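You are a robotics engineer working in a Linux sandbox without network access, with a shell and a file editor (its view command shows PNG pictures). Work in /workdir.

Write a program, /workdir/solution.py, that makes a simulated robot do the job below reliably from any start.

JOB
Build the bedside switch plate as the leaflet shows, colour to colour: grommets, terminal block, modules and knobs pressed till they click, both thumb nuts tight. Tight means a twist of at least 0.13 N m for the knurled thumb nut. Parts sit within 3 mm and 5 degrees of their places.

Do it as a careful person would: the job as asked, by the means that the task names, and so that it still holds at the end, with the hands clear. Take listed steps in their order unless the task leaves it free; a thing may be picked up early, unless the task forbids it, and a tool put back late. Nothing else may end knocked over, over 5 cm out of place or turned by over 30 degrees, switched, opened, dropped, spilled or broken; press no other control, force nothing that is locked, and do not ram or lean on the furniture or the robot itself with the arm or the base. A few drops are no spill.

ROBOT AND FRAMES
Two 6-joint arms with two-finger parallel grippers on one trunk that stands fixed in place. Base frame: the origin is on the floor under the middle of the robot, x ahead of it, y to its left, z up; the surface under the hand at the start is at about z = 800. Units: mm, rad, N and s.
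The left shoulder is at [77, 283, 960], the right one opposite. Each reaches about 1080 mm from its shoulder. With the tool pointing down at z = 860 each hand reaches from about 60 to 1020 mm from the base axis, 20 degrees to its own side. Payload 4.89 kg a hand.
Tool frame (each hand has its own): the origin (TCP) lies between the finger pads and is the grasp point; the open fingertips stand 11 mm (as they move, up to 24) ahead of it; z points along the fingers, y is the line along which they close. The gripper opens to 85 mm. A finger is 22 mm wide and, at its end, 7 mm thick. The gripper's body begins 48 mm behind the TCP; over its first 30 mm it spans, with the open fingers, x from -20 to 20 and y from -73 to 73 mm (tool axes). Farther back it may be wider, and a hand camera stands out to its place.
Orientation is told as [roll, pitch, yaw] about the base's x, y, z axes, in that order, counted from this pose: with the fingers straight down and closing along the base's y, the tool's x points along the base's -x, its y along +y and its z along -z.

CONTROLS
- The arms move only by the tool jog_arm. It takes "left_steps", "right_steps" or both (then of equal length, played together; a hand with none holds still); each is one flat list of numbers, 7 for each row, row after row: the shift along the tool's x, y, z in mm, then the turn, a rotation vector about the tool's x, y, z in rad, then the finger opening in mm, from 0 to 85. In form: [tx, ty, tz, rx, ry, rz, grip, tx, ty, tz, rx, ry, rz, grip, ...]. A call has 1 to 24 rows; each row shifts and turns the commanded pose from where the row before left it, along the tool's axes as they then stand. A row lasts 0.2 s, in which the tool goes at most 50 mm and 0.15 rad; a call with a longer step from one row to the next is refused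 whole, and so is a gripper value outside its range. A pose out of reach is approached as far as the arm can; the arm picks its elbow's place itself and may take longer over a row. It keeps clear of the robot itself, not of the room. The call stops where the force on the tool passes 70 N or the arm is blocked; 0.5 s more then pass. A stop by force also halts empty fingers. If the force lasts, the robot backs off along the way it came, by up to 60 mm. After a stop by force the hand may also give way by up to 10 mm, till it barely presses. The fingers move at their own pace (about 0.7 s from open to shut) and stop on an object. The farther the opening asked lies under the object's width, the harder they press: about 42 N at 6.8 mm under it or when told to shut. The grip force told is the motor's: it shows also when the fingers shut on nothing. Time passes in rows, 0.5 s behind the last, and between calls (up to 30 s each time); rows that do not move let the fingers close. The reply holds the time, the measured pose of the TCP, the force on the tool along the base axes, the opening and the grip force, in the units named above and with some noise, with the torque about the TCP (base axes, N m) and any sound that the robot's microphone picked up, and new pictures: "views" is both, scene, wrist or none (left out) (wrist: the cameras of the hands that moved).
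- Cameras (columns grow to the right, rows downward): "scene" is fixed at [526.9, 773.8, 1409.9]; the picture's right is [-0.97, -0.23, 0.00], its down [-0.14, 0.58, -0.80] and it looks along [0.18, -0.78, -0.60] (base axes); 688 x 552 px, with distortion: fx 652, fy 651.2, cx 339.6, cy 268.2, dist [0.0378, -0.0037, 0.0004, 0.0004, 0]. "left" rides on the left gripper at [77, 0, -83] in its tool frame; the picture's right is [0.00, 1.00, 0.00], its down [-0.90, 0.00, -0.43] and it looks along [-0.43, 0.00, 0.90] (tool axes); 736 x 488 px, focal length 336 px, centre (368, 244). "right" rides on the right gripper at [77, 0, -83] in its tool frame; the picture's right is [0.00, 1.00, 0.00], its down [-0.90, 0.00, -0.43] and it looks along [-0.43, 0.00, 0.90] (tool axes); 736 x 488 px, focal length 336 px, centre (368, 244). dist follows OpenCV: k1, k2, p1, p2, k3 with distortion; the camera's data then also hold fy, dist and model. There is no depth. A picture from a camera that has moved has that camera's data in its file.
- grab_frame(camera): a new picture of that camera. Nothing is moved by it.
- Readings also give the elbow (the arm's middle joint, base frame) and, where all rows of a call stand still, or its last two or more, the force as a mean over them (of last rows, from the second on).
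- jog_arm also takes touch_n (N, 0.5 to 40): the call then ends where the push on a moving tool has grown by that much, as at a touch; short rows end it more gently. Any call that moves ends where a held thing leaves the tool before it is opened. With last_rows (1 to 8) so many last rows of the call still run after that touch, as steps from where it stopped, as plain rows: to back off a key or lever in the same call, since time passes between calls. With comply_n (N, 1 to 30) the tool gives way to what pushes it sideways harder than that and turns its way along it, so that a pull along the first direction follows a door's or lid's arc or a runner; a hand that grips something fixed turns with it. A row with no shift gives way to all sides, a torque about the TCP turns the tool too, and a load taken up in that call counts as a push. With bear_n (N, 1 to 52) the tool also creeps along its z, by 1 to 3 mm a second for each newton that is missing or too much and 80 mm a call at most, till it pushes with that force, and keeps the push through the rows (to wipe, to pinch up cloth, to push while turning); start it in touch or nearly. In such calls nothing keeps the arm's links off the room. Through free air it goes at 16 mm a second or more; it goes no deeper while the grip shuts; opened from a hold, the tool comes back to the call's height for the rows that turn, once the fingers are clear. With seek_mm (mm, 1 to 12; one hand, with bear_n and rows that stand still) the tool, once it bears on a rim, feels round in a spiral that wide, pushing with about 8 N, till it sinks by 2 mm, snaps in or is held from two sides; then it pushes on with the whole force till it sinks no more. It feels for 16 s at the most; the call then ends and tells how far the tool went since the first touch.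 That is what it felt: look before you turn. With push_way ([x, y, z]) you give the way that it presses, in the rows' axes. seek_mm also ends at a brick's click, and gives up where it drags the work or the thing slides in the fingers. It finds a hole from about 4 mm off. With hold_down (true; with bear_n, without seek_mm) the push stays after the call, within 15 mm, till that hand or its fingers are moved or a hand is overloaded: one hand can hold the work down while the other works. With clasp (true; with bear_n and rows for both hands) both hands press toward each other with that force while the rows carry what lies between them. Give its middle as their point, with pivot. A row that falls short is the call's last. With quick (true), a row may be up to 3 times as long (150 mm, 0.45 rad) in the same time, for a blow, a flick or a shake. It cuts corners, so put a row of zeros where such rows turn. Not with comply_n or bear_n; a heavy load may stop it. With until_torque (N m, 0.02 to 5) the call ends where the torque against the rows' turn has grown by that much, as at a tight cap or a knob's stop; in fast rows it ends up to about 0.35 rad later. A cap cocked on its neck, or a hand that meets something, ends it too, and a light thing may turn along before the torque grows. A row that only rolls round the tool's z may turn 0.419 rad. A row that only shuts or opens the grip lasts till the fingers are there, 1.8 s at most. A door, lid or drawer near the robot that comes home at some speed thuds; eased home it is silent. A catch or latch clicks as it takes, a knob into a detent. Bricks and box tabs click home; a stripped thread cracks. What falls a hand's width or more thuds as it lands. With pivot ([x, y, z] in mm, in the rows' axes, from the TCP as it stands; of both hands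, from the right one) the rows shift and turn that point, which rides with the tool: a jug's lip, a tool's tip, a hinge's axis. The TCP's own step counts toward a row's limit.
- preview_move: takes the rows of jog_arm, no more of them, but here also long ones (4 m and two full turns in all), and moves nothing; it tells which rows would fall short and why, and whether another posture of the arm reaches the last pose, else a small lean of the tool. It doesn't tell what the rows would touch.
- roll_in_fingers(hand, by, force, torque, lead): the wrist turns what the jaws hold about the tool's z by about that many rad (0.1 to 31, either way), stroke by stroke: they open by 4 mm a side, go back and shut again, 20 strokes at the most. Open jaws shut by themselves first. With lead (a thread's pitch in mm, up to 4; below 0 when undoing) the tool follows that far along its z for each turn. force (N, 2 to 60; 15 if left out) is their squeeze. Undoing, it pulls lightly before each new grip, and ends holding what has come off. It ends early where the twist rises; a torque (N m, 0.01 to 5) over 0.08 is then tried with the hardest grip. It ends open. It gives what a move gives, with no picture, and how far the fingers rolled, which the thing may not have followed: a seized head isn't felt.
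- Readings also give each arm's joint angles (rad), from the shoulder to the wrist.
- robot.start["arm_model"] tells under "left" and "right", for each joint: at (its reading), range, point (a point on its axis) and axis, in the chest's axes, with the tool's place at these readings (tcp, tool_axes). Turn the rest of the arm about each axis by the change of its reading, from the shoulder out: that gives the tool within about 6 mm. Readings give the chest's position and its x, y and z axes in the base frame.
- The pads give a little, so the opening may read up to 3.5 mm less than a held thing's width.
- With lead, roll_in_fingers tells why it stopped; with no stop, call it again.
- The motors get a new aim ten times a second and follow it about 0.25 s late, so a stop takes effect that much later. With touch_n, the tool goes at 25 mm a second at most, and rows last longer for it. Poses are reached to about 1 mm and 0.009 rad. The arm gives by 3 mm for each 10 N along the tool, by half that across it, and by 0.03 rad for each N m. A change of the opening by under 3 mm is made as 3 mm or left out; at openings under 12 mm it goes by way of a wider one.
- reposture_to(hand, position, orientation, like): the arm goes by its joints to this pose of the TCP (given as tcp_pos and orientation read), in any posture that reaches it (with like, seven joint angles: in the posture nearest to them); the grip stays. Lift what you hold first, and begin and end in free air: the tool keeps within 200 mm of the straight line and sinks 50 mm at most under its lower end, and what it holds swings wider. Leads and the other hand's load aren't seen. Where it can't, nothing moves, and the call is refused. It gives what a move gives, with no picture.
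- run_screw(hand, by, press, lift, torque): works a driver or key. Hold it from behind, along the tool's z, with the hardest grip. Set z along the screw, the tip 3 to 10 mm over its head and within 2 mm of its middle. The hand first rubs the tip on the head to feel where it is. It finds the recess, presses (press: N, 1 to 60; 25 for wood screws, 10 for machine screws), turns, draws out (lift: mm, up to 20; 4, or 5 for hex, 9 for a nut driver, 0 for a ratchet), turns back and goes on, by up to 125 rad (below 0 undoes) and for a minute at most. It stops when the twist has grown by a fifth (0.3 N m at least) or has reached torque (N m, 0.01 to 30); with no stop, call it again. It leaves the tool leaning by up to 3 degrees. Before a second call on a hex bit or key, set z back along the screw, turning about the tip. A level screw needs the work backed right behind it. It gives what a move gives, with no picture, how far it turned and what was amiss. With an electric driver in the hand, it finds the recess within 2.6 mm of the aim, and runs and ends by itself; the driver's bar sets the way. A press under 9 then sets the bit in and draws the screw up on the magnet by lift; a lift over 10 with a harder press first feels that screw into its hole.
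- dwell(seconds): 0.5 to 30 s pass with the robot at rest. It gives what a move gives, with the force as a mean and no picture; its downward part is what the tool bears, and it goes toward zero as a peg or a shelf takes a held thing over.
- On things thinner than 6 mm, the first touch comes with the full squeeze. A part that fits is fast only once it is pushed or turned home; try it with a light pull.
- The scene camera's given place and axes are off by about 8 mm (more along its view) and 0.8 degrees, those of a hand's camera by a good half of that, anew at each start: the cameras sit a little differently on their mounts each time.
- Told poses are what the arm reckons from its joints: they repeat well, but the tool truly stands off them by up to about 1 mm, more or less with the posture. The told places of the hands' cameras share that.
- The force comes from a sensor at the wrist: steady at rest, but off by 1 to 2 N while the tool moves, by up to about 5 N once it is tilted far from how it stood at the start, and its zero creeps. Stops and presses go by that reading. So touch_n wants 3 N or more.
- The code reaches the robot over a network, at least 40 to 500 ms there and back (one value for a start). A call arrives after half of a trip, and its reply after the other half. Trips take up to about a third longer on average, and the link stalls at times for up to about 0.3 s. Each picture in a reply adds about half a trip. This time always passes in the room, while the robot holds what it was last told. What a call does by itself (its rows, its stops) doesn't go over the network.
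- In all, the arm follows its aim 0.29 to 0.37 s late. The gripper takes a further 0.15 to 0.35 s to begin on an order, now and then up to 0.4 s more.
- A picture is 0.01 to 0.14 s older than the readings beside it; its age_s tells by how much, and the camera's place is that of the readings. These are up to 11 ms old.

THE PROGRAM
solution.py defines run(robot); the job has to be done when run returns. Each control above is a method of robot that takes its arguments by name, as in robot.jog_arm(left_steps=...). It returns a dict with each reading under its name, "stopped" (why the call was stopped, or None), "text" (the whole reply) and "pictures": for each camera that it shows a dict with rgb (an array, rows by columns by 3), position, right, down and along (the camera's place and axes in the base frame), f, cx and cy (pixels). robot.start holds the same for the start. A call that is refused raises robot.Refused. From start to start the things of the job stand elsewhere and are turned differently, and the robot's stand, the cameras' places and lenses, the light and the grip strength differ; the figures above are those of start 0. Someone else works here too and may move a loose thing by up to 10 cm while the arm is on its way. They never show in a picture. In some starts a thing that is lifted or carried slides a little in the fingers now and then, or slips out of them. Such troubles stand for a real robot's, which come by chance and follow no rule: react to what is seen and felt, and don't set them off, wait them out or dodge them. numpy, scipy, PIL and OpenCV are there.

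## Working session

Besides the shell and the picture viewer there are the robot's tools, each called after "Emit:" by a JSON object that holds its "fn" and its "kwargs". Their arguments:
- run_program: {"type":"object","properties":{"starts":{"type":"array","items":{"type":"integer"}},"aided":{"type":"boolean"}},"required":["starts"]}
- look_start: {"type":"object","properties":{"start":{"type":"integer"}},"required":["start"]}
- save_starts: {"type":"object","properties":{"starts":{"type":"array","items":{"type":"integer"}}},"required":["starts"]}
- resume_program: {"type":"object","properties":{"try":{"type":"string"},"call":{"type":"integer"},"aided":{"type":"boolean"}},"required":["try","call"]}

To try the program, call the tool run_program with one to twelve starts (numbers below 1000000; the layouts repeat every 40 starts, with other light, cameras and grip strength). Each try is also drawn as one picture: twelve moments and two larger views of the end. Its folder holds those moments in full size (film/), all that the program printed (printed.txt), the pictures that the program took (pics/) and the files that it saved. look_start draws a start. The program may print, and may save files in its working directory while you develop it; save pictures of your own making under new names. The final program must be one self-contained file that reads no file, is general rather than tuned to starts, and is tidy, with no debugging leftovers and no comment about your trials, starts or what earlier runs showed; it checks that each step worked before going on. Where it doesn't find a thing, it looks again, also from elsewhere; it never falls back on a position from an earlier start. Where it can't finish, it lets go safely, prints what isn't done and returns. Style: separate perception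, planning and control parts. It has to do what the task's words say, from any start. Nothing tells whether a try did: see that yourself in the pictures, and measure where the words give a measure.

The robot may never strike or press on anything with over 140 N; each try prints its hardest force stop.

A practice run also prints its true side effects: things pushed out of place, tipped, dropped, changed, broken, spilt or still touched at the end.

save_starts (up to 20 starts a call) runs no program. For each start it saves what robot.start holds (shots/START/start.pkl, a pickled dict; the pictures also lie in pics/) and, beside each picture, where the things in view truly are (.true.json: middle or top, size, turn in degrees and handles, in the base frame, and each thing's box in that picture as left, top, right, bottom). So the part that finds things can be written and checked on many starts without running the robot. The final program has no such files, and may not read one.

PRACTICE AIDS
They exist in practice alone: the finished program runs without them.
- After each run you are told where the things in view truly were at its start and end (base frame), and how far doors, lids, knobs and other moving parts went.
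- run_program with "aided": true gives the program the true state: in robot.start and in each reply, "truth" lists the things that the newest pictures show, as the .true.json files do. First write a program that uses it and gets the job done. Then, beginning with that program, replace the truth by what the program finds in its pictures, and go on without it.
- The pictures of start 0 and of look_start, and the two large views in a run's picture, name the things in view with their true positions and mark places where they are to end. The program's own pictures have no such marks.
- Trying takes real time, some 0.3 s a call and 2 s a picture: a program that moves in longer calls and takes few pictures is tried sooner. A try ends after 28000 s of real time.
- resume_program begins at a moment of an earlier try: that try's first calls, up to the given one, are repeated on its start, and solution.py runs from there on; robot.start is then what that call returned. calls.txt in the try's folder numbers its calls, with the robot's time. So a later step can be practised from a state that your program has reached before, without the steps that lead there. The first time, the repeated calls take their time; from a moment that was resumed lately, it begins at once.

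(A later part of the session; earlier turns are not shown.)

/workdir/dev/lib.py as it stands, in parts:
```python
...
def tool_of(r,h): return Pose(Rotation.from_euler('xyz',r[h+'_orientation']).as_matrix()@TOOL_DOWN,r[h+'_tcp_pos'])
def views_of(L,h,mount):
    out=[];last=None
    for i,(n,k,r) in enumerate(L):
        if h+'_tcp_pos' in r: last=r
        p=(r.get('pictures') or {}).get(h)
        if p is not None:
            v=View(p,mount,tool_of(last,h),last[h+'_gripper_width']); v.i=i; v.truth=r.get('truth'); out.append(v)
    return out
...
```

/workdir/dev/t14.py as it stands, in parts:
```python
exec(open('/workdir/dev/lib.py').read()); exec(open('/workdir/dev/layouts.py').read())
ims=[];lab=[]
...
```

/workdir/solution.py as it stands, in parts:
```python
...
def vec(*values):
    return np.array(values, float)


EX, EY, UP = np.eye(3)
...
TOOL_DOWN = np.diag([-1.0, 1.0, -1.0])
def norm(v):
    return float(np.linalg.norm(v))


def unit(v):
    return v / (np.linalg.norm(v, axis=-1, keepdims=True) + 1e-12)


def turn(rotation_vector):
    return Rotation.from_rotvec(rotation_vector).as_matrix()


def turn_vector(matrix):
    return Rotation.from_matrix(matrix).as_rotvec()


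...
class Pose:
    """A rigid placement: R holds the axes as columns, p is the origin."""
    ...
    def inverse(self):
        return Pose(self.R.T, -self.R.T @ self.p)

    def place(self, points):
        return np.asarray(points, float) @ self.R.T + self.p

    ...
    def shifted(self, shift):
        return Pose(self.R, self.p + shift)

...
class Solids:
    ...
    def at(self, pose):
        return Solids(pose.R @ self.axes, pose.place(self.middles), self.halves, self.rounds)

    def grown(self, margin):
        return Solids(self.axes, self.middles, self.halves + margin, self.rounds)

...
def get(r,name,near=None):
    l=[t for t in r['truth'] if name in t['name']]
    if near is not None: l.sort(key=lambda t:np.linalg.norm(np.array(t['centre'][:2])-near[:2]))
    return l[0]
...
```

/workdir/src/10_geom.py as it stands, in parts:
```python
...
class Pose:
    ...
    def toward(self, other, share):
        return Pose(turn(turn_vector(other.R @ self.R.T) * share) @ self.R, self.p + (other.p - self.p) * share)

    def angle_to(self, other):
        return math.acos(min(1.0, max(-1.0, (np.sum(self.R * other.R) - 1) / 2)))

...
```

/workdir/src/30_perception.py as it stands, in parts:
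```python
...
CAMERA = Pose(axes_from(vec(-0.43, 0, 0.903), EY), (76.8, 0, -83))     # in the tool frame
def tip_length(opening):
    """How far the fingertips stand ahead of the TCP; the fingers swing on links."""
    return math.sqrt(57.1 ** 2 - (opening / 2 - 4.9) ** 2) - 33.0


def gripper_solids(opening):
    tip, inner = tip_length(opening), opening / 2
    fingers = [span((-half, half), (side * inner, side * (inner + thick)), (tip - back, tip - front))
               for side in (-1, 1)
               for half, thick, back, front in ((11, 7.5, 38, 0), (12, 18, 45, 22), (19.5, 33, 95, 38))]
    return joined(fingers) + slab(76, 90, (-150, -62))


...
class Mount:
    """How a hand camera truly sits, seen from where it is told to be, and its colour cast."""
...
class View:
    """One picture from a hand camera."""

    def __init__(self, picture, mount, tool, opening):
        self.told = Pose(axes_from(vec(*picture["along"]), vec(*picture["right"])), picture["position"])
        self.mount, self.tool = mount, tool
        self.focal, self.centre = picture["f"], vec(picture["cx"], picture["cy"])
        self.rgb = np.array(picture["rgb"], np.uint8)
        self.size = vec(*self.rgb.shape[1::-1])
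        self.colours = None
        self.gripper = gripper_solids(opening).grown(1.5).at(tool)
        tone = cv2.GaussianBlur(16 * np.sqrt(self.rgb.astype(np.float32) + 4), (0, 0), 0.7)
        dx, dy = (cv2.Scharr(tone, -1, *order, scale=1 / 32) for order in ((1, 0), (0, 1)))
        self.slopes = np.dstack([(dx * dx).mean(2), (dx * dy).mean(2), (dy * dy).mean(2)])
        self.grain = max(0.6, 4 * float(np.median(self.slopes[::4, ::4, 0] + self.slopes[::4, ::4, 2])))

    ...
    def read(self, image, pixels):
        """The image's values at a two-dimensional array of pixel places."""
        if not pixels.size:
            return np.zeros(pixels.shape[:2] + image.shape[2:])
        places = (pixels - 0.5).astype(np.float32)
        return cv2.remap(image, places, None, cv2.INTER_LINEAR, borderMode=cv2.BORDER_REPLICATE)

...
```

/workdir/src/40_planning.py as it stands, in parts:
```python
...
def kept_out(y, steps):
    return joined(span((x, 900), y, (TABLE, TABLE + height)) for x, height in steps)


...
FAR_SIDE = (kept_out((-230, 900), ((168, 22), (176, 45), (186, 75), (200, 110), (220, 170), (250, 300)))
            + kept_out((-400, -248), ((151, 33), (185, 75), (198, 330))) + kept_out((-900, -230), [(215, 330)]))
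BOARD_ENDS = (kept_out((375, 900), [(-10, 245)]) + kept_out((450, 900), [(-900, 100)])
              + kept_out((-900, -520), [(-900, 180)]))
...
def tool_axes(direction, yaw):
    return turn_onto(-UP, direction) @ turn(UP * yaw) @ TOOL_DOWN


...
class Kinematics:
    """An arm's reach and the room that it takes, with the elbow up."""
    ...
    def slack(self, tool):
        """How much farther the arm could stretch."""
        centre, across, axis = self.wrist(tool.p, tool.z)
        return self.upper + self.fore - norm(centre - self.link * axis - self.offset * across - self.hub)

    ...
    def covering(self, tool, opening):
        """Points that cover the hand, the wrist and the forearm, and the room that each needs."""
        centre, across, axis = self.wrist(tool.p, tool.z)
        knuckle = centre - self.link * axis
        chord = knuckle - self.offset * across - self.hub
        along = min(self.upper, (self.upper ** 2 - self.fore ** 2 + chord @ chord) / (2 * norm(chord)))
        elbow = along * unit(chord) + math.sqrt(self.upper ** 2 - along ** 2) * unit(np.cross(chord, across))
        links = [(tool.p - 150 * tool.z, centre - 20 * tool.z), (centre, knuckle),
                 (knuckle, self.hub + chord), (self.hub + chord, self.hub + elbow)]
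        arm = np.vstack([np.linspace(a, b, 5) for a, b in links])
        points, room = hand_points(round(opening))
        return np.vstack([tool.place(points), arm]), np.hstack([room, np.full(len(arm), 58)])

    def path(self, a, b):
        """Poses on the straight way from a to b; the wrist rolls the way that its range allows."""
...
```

View /workdir/pics/m.png

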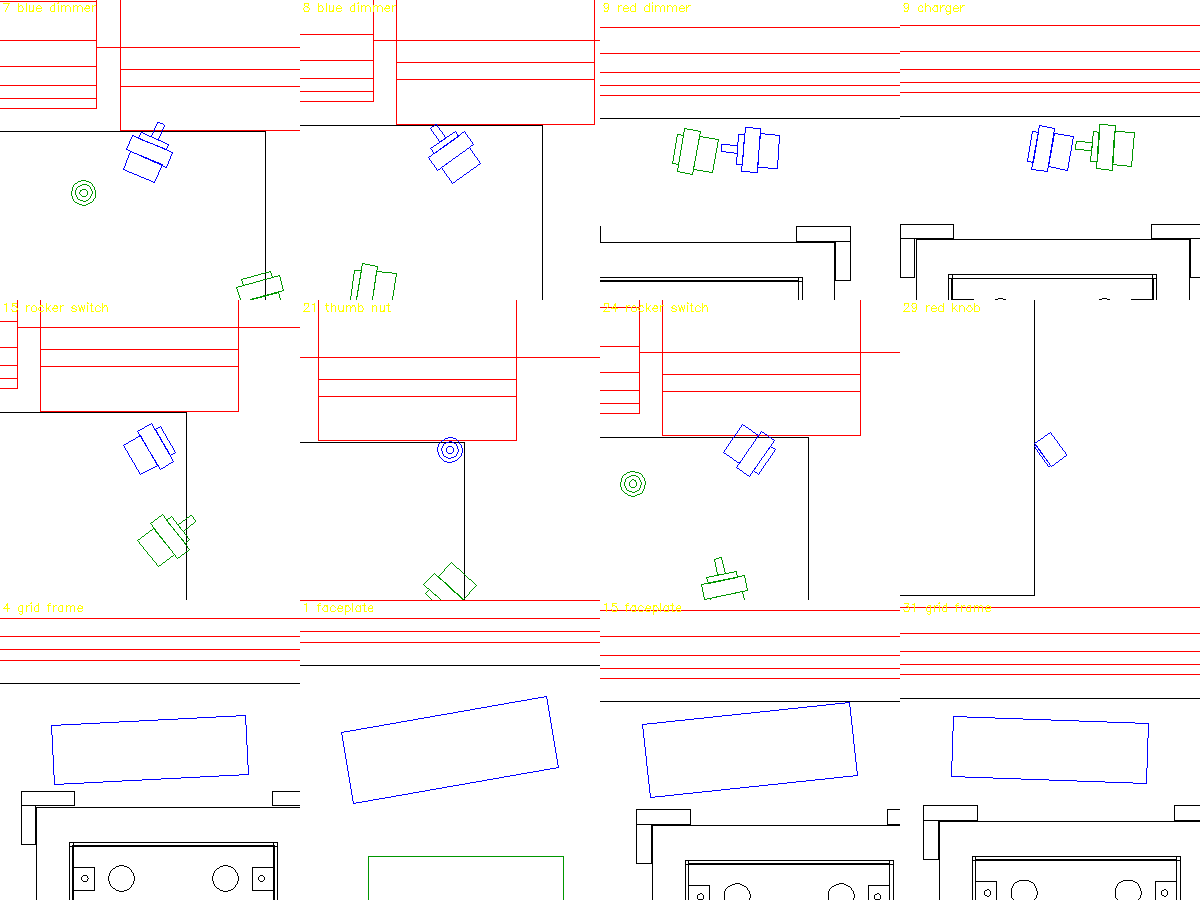

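```bash
cd /workdir; cat > src/50_control.py <<'E'


# ======================================================================================
# Control
# ======================================================================================

class Trouble(Exception):
    """Something did not go as planned."""


class Arm:
    """Moves one arm and its gripper, and keeps their readings."""

    def __init__(self, robot, name):
        self.robot, self.name = robot, name
        self.mount, self.box = Mount(), None
        self.bias, self.clicks, self.held_width = np.zeros(3), 0, None
        self.note(robot.start)
        self.bias = robot.start["pictures"][name]["position"] - self.tool.place(CAMERA.p)
        self.note(robot.start)
        self.aim, self.opening = self.tool, min(85.0, self.width)

    def note(self, reply):
        axes = Rotation.from_euler("xyz", reply[self.name + "_orientation"]).as_matrix() @ TOOL_DOWN
        self.tool = Pose(axes, reply[self.name + "_tcp_pos"] + self.bias)
        self.width = reply[self.name + "_gripper_width"]
        self.clicks += "snap" in str(reply.get("heard")) or "click" in str(reply.get("heard"))
        return reply

    def play(self, rows, **options):
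        """Plays rows, each a pose in the frame of the one before. Returns why they were stopped, if so."""
        steps = [float(value) for row in rows for value in (*row.p, *turn_vector(row.R), self.opening)]
        stopped = self.note(self.robot.jog_arm(**{self.name + "_steps": steps}, **options))["stopped"]
        self.aim = functools.reduce(Pose.__matmul__, rows, self.aim)
        if stopped or options or norm(self.aim.p - self.tool.p) > 2.5 or self.aim.angle_to(self.tool) > 0.02:
            self.aim = self.tool
        if self.held_width and (self.width < self.held_width - 4 or "left the tool" in str(stopped)):
            self.held_width = None
            raise Trouble("the part slipped from the fingers")
        if stopped and not options:
            raise Trouble("the hand met something")
        return stopped

    def follow(self, poses, step=45, **options):
        """Leads the tool through the poses, step mm a row at most. Returns whether it was stopped."""
        poses = list(poses)
        while poses:
            rows, last = [], self.aim
            while poses and len(rows) < 24:
                while len(poses) > 1 and step > 40 and self.rows_between(last, poses[1], step) == 1:
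                    poses.pop(0)
                count = self.rows_between(last, poses[0], step)
                pose = last.toward(poses[0], 1 / count) if count > 1 else poses.pop(0)
                rows.append(last.inverse() @ pose)
                last = pose
            if self.play(rows, **options):
                return True
        return False

    @staticmethod
    def rows_between(a, b, step):
        return max(1, math.ceil(max(norm(b.p - a.p) / step, a.angle_to(b) / 0.14)))

    def settle(self, pose):
        """Goes to a pose near by, and corrects till the readings agree with it."""
        for _ in range(5):
            self.follow([pose], 15)
            if norm((pose.p - self.tool.p) * (1, 1, 0.3)) < 0.45 and pose.angle_to(self.tool) < 0.008:
                break
            self.aim = self.tool
        self.aim = pose

    def feel(self, pose, step=2.5, force=4.5):
        """Goes slowly toward a pose. Returns whether it touched something first."""
        return self.follow([pose], step, touch_n=force)

    def bear(self, force, seek=0):
        """Presses straight down for a moment, with seek first feeling round for a way in."""
        options = {"seek_mm": seek} if seek else {}
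        self.play([Pose()] * 7, bear_n=force, push_way=[float(value) for value in -self.tool.R[2]], **options)

    def set_fingers(self, opening):
        self.opening, self.held_width = float(np.clip(opening, 0, 85)), None
        self.play([Pose()])

    def take(self, width):
        """Shuts the fingers on something of this width. Returns whether they hold it."""
        self.set_fingers(width - 8)
        if -4 < self.width - width < 2.5:
            self.held_width = self.width
        return bool(self.held_width)

    def screw(self, angle, torque):
        """Turns a nut between the fingers down its thread. Returns whether it reached the torque."""
        reply = self.note(self.robot.roll_in_fingers(hand=self.name, by=angle, force=15, torque=torque, lead=1.0))
        self.aim, self.opening = self.tool, self.width
        return "torque" in str(reply["stopped"])

    def look(self):
        picture = self.robot.grab_frame(camera=self.name)["pictures"][self.name]
        view = View(picture, self.mount, self.width)
        return view
E
python3 - <<'E'
p='/workdir/src/30_perception.py'; s=open(p).read()
s=s.replace("def __init__(self, picture, mount, tool, opening):","def __init__(self, picture, mount, opening):")
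s=s.replace("        self.mount, self.tool = mount, tool\n","        self.mount, self.tool = mount, self.told @ CAMERA.inverse()\n")
s=s.replace("gripper_solids(opening).grown(1.5).at(tool)","gripper_solids(opening).grown(1.5).at(self.tool)")
open(p,'w').write(s)
p='/workdir/dev/lib.py'; s=open(p).read()
s=s.replace("View(p,mount,tool_of(last,h),last[h+'_gripper_width'])","View(p,mount,last[h+'_gripper_width'])")
open(p,'w').write(s)
p='/workdir/src/40_planning.py'; s=open(p).read()
s=s.replace('''kept_out((-400, -248), ((151, 33), (185, 75), (198, 330)))''','''kept_out((-395, -250), ((159, 30), (187, 75), (200, 330)))''')
s=s.replace("kept_out((375, 900), [(-10, 245)])","kept_out((382, 900), ((-10, 212), (60, 236)))")
s=s.replace("np.full(len(arm), 58)","np.full(len(arm), 52)")
open(p,'w').write(s)
E
cat > dev/e9.py <<'E'
np.set_printoptions(suppress=True,linewidth=200,precision=1)
import pickle,os
_out=open('out.txt','w')
def print(*a): _out.write(' '.join(str(x) for x in a)+'\n'); _out.flush()
def run(robot):
    robot=Logged(robot)
    A={h:Arm(robot,h) for h in ('left','right')}
    K={h:Kinematics(robot.start['arm_model'][h],vec(*robot.start['chest position'])) for h in A}
    for h in A: A[h].follow(K[h].path(A[h].tool,K[h].park))
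    def truth(a,name):
        r=robot.grab_frame(camera=a.name); return [(t['centre'],t['yaw'],t['tilt']) for t in r['truth'] if name in t['name']]
    T=robot.start['truth']
    jobs=[('grid frame',(0,-50,0),6),('red dimmer module',(-30,0,0),5),('charger',(-30,0,0),5),('rocker',(-30,0,0),8),('thumb nut',(-30,0,0),5),('blue dimmer knob',(-30,0,0),5),('faceplate',(-10,40,0),6)]
    for name,d,f in jobs:
        l=[t for t in T if name in t['name']]
        if not l: continue
        t=l[0]; c=vec(*t['centre'][:2],t['foot_top_z'][1]); h='left' if c[1]>0 else 'right'; a=A[h]; k=K[h]
        for lean in (0,.15,.3,.45):
            z=turn(np.cross(unit((c-k.hub)*(1,1,0)),UP)*lean)@-UP
            tool=Pose(tool_axes(z,0),c-z*tip_length(0))
            if k.slack(tool.shifted(UP*60))>5: break
        try:
            a.set_fingers(0)
            a.follow(k.path(a.tool,Pose(tool.R,[c[0]-150,c[1],980]))+[tool.shifted(UP*60),tool.shifted(UP*14)])
            print(name,'lean',lean,'before',truth(a,name),'touch',a.feel(tool.shifted(-UP*6)),a.tool.p-tool.p)
            a.bear(f); p0=a.tool.p
            st=a.play([Pose(None,a.tool.R.T@vec(*d)/10)]*10,bear_n=f,push_way=[float(v) for v in -a.tool.R[2]])
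            print('   moved',a.tool.p-p0,st,robot.last[h+'_wrist_force'])
            a.follow([a.tool.shifted(UP*55)]); print('   after',truth(a,name))
            a.follow(k.path(a.tool,a.tool.shifted(vec(-100,0,80)))); a.follow(k.path(a.tool,k.park))
        except (Trouble,robot.Refused) as e: print('trouble',e)
E
cat > dev/log.py <<'E'
class Logged:
    def __init__(s,robot):
        s._r=robot; s.start=robot.start; s.Refused=robot.Refused; s._n=0; os.makedirs('log',exist_ok=True); s._save('start',{},robot.start); s.last=robot.start; s.time=robot.start.get('time',0)
    def _save(s,name,k,r):
        pickle.dump((name,k,r),open('log/%04d.pkl'%s._n,'wb')); s._n+=1
    def __getattr__(s,name):
        f=getattr(s._r,name)
        def g(**k):
            r=f(**k); s._save(name,k,r); s.last=r; s.time=r.get('time',s.time); return r
        return g
E
cat src/*.py dev/log.py dev/e9.py > solution.py; python3 -c "import solution"
```

```text
(no output)
```

Emit:
{"fn": "run_program", "kwargs": {"starts": [4,24], "aided": true}}

```text
start 4: the program ran to its end; ended at 133 s after 72 calls; force stops 0; side effects: none; picture: runs/017_start4/film.png
truly, at the start (base frame, mm): grey grid frame middle [949.0, -42.0, 816.0], turned -87.0 degrees; brass faceplate middle [891.0, 129.0, 824.0], turned 9.0 degrees; rubber cable grommet middle [760.0, 40.0, 820.0], turned 170.0 degrees; rubber cable grommet middle [769.0, -16.0, 820.0], turned -154.0 degrees; earth terminal block middle [811.0, 207.0, 819.0], turned 120.0 degrees; rocker switch module middle [863.0, -331.0, 824.0], turned -52.0 degrees; red dimmer module middle [976.0, -215.0, 824.0], turned 43.0 degrees; blue dimmer module middle [758.0, -210.0, 824.0], turned 58.0 degrees; charger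 module middle [921.0, -201.0, 824.0], turned -139.0 degrees; knurled thumb nut middle [917.0, -265.0, 819.0], turned 122.0 degrees; red dimmer knob middle [818.0, -307.0, 820.0], turned -179.0 degrees; knurled thumb nut middle [673.0, -252.0, 807.0], turned -58.0 degrees; blue dimmer knob middle [814.0, -440.0, 808.0], turned -154.0 degrees; mounted steel back box middle [850.0, -60.0, 851.0], turned -90.0 degrees; switch kit board middle [860.0, -60.0, 810.0], turned -90.0 degrees
truly, at the end (base frame, mm): grey grid frame middle [950.0, -91.0, 816.0], turned -87.0 degrees; brass faceplate middle [886.0, 155.0, 824.0], turned 8.0 degrees; rubber cable grommet middle [760.0, 40.0, 820.0], turned 170.0 degrees; rubber cable grommet middle [769.0, -16.0, 820.0], turned -154.0 degrees; earth terminal block middle [811.0, 207.0, 819.0], turned 120.0 degrees; rocker switch module middle [834.0, -331.0, 824.0], turned -53.0 degrees; red dimmer module middle [951.0, -210.0, 824.0], turned 43.0 degrees; blue dimmer module middle [758.0, -210.0, 824.0], turned 58.0 degrees; charger module middle [885.0, -204.0, 824.0], turned -140.0 degrees; knurled thumb nut middle [903.0, -265.0, 819.0], turned 121.0 degrees; red dimmer knob middle [818.0, -307.0, 820.0], turned -179.0 degrees; knurled thumb nut middle [673.0, -252.0, 807.0], turned -58.0 degrees; blue dimmer knob middle [784.0, -440.0, 808.0], turned -154.0 degrees
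truly, parts that move: fluted dowel slides from 0 (shut) to 25 (open) mm: 0 at the start, 0 to 0 on the way, 0 at the end; arbor press ram slides from 0 (shut) to 40 (open) mm: -0 at the start, -0 to -0 on the way, -0 at the end; glue gun trigger slides from 0 (shut) to 12 (open) mm: -0 at the start, -0 to -0 on the way, -0 at the end; glue gun switch turns from -8 (shut) to 8 (open) degrees: -8 at the start, -8 to -8 on the way, -8 at the end; drill driver battery release button slides from 0 (shut) to 4 (open) mm: -0 at the start, -0 to -0 on the way, -0 at the end; drill driver chuck turns from 0 (shut) to 360 (open) degrees: -0 at the start, -0 to -0 on the way, -0 at the end

start 24: the program ran to its end; ended at 141 s after 72 calls; force stops 0; side effects: none; picture: runs/017_start24/film.png
truly, at the start (base frame, mm): grey grid frame middle [730.0, 315.0, 816.0], turned -90.0 degrees; brass faceplate middle [821.0, 341.0, 824.0], turned -105.0 degrees; rubber cable grommet middle [660.0, 221.0, 820.0], turned 47.0 degrees; rubber cable grommet middle [661.0, 271.0, 820.0], turned 149.0 degrees; earth terminal block middle [668.0, 176.0, 819.0], turned 91.0 degrees; rocker switch module middle [890.0, -225.0, 824.0], turned 55.0 degrees; red dimmer module middle [850.0, 105.0, 824.0], turned -164.0 degrees; blue dimmer module middle [785.0, -205.0, 824.0], turned -168.0 degrees; charger module middle [735.0, -72.0, 824.0], turned 97.0 degrees; knurled thumb nut middle [864.0, -135.0, 819.0], turned -177.0 degrees; red dimmer knob middle [640.0, -84.0, 820.0], turned 141.0 degrees; knurled thumb nut middle [699.0, -233.0, 819.0], turned 90.0 degrees; blue dimmer knob middle [694.0, -295.0, 811.0], turned 176.0 degrees; glue gun switch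 middle [750.0, -520.0, 949.0], turned to -8.0 degrees (shut -8.0, open 8.0); glue gun trigger middle [741.0, -505.0, 885.0], slid to -0.0 (shut 0.0, open 12.0); arbor press ram middle [975.0, -230.0, 990.0], slid to -0.0 (shut 0.0, open 40.0)
truly, at the end (base frame, mm): grey grid frame middle [731.0, 281.0, 816.0], turned -90.0 degrees; brass faceplate middle [814.0, 367.0, 824.0], turned -105.0 degrees; rubber cable grommet middle [660.0, 221.0, 820.0], turned 47.0 degrees; rubber cable grommet middle [661.0, 271.0, 820.0], turned 149.0 degrees; earth terminal block middle [668.0, 176.0, 819.0], turned 91.0 degrees; rocker switch module middle [862.0, -226.0, 824.0], turned 59.0 degrees; red dimmer module middle [829.0, 105.0, 824.0], turned -164.0 degrees; blue dimmer module middle [785.0, -205.0, 824.0], turned -168.0 degrees; charger module middle [706.0, -72.0, 824.0], turned 97.0 degrees; knurled thumb nut middle [841.0, -135.0, 819.0], turned -177.0 degrees; red dimmer knob middle [640.0, -84.0, 820.0], turned 141.0 degrees; knurled thumb nut middle [699.0, -233.0, 819.0], turned 90.0 degrees; blue dimmer knob middle [679.0, -293.0, 811.0], turned 177.0 degrees; glue gun switch middle [750.0, -520.0, 949.0], turned to -8.0 degrees (shut -8.0, open 8.0); socket tester middle [700.0, -693.0, 940.0], turned 180.0 degrees; glue gun trigger middle [741.0, -505.0, 885.0], slid to -0.0 (shut 0.0, open 12.0)
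truly, parts that move: glue gun switch turns from -8 (shut) to 8 (open) degrees: -8 at the start, -8 to -8 on the way, -8 at the end; glue gun trigger slides from 0 (shut) to 12 (open) mm: -0 at the start, -0 to -0 on the way, -0 at the end; arbor press ram slides from 0 (shut) to 40 (open) mm: -0 at the start, -0 to -0 on the way, -0 at the end; drill driver battery release button slides from 0 (shut) to 4 (open) mm: -0 at the start, -0 to -0 on the way, -0 at the end; fluted dowel slides from 0 (shut) to 25 (open) mm: 0 at the start, 0 to 0 on the way, 0 at the end; laser level switch turns from -8 (shut) to 8 (open) degrees: -8 at the start, -8 to -8 on the way, -8 at the end
```

```bash
cd /workdir; cat runs/017_start4/out.txt runs/017_start24/out.txt | cut -c1-200; ls runs/017_start4
```

```text
grid frame lean 0.3 before [([949.0, -42.0, 816.0], -87.0, 0)] touch True [ 0.4 -0.1  3.3]
   moved [  0.6 -48.7   0. ] None [-0.1, 2.3, 5.4]
   after [([950.0, -91.0, 816.0], -87.0, 0)]
red dimmer module lean 0.15 before [([976.0, -215.0, 824.0], 43.0, 90)] touch True [-0.1 -0.6  1.1]
   moved [-29.4  -0.5  -0.4] None [1.8, 0.8, 4.9]
   after [([951.0, -210.0, 824.0], 43.0, 90)]
charger lean 0 before [([916.0, -203.0, 824.0], -140.0, 82)] touch True [0.7 1.3 0.5]
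   moved [-29.5  -0.7  -0.1] None [2.3, 0.2, 4.8]
   after [([885.0, -204.0, 824.0], -140.0, 90)]
rocker lean 0 before [([863.0, -331.0, 824.0], -52.0, 90)] touch True [-0.5  0.1 -0.3]
   moved [-28.9   0.1   0.2] None [2.7, 0.3, 7.7]
   after [([834.0, -331.0, 824.0], -53.0, 90)]
thumb nut lean 0 before [([917.0, -265.0, 819.0], 122.0, 0), ([673.0, -252.0, 807.0], -58.0, 0)] touch True [ 0.4 -0.4  0.5]
   moved [-29.5   0.2   0.3] None [1.7, 0.1, 4.5]
   after [([903.0, -265.0, 819.0], 121.0, 0), ([673.0, -252.0, 807.0], -58.0, 0)]
blue dimmer knob lean 0 before [([814.0, -440.0, 808.0], -154.0, 0)] touch True [ 0.6 -0.1 -0.1]
   moved [-29.9   0.2   0. ] None [1.0, 0.8, 3.5]
   after [([784.0, -440.0, 808.0], -154.0, 0)]
faceplate lean 0 before [([891.0, 129.0, 824.0], 9.0, 0)] touch True [ 0.3 -0.4 -0.6]
   moved [-9.8 39.7  0.2] None [0.4, -2.6, 5.9]
   after [([886.0, 155.0, 824.0], 8.0, 0)]
grid frame lean 0 before [([730.0, 315.0, 816.0], -90.0, 0)] touch True [0.  0.2 0.2]
   moved [  0.  -50.4  -3.2] None [0.7, 0.3, 0.0]
   after [([731.0, 281.0, 816.0], -90.0, 0)]
red dimmer module lean 0 before [([850.0, 105.0, 824.0], -164.0, 90)] touch True [-0.5  0.   0.3]
   moved [-28.1  -0.4   0. ] None [3.8, -0.3, 5.5]
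   after [([829.0, 105.0, 824.0], -164.0, 90)]
charger lean 0 before [([735.0, -72.0, 824.0], 97.0, 90)] touch True [ 0.7 -0.8  0.2]
   moved [-28.9   0.3   0.1] None [2.4, 0.5, 5.1]
   after [([706.0, -72.0, 824.0], 97.0, 90)]
rocker lean 0 before [([890.0, -225.0, 824.0], 55.0, 90)] touch True [-0.2  0.4  0.1]
   moved [-27.8  -0.2  -0.1] None [3.6, 0.4, 7.1]
   after [([862.0, -226.0, 824.0], 59.0, 90)]
thumb nut lean 0 before [([864.0, -135.0, 819.0], -177.0, 0), ([699.0, -233.0, 819.0], 90.0, 0)] touch True [0.1 0.3 0.7]
   moved [-29.5   0.    0. ] None [3.1, 0.3, 3.7]
   after [([841.0, -135.0, 819.0], -177.0, 0), ([699.0, -233.0, 819.0], 90.0, 0)]
blue dimmer knob lean 0 before [([694.0, -295.0, 811.0], 176.0, 90)] touch False [-0.2  0.6 -4.9]
   moved [-30.5   0.4  -1. ] None [0.1, 2.1, 3.2]
   after [([679.0, -293.0, 811.0], 177.0, 90)]
faceplate lean 0 before [([821.0, 341.0, 824.0], -105.0, 0)] touch True [-0.7  0.7 -0.5]
   moved [-10.   39.2   0.5] None [0.1, -3.3, 5.6]
   after [([814.0, 367.0, 824.0], -105.0, 0)]
calls.txt
film
film.png
log
out.txt
pics
printed.txt
solution.py
```

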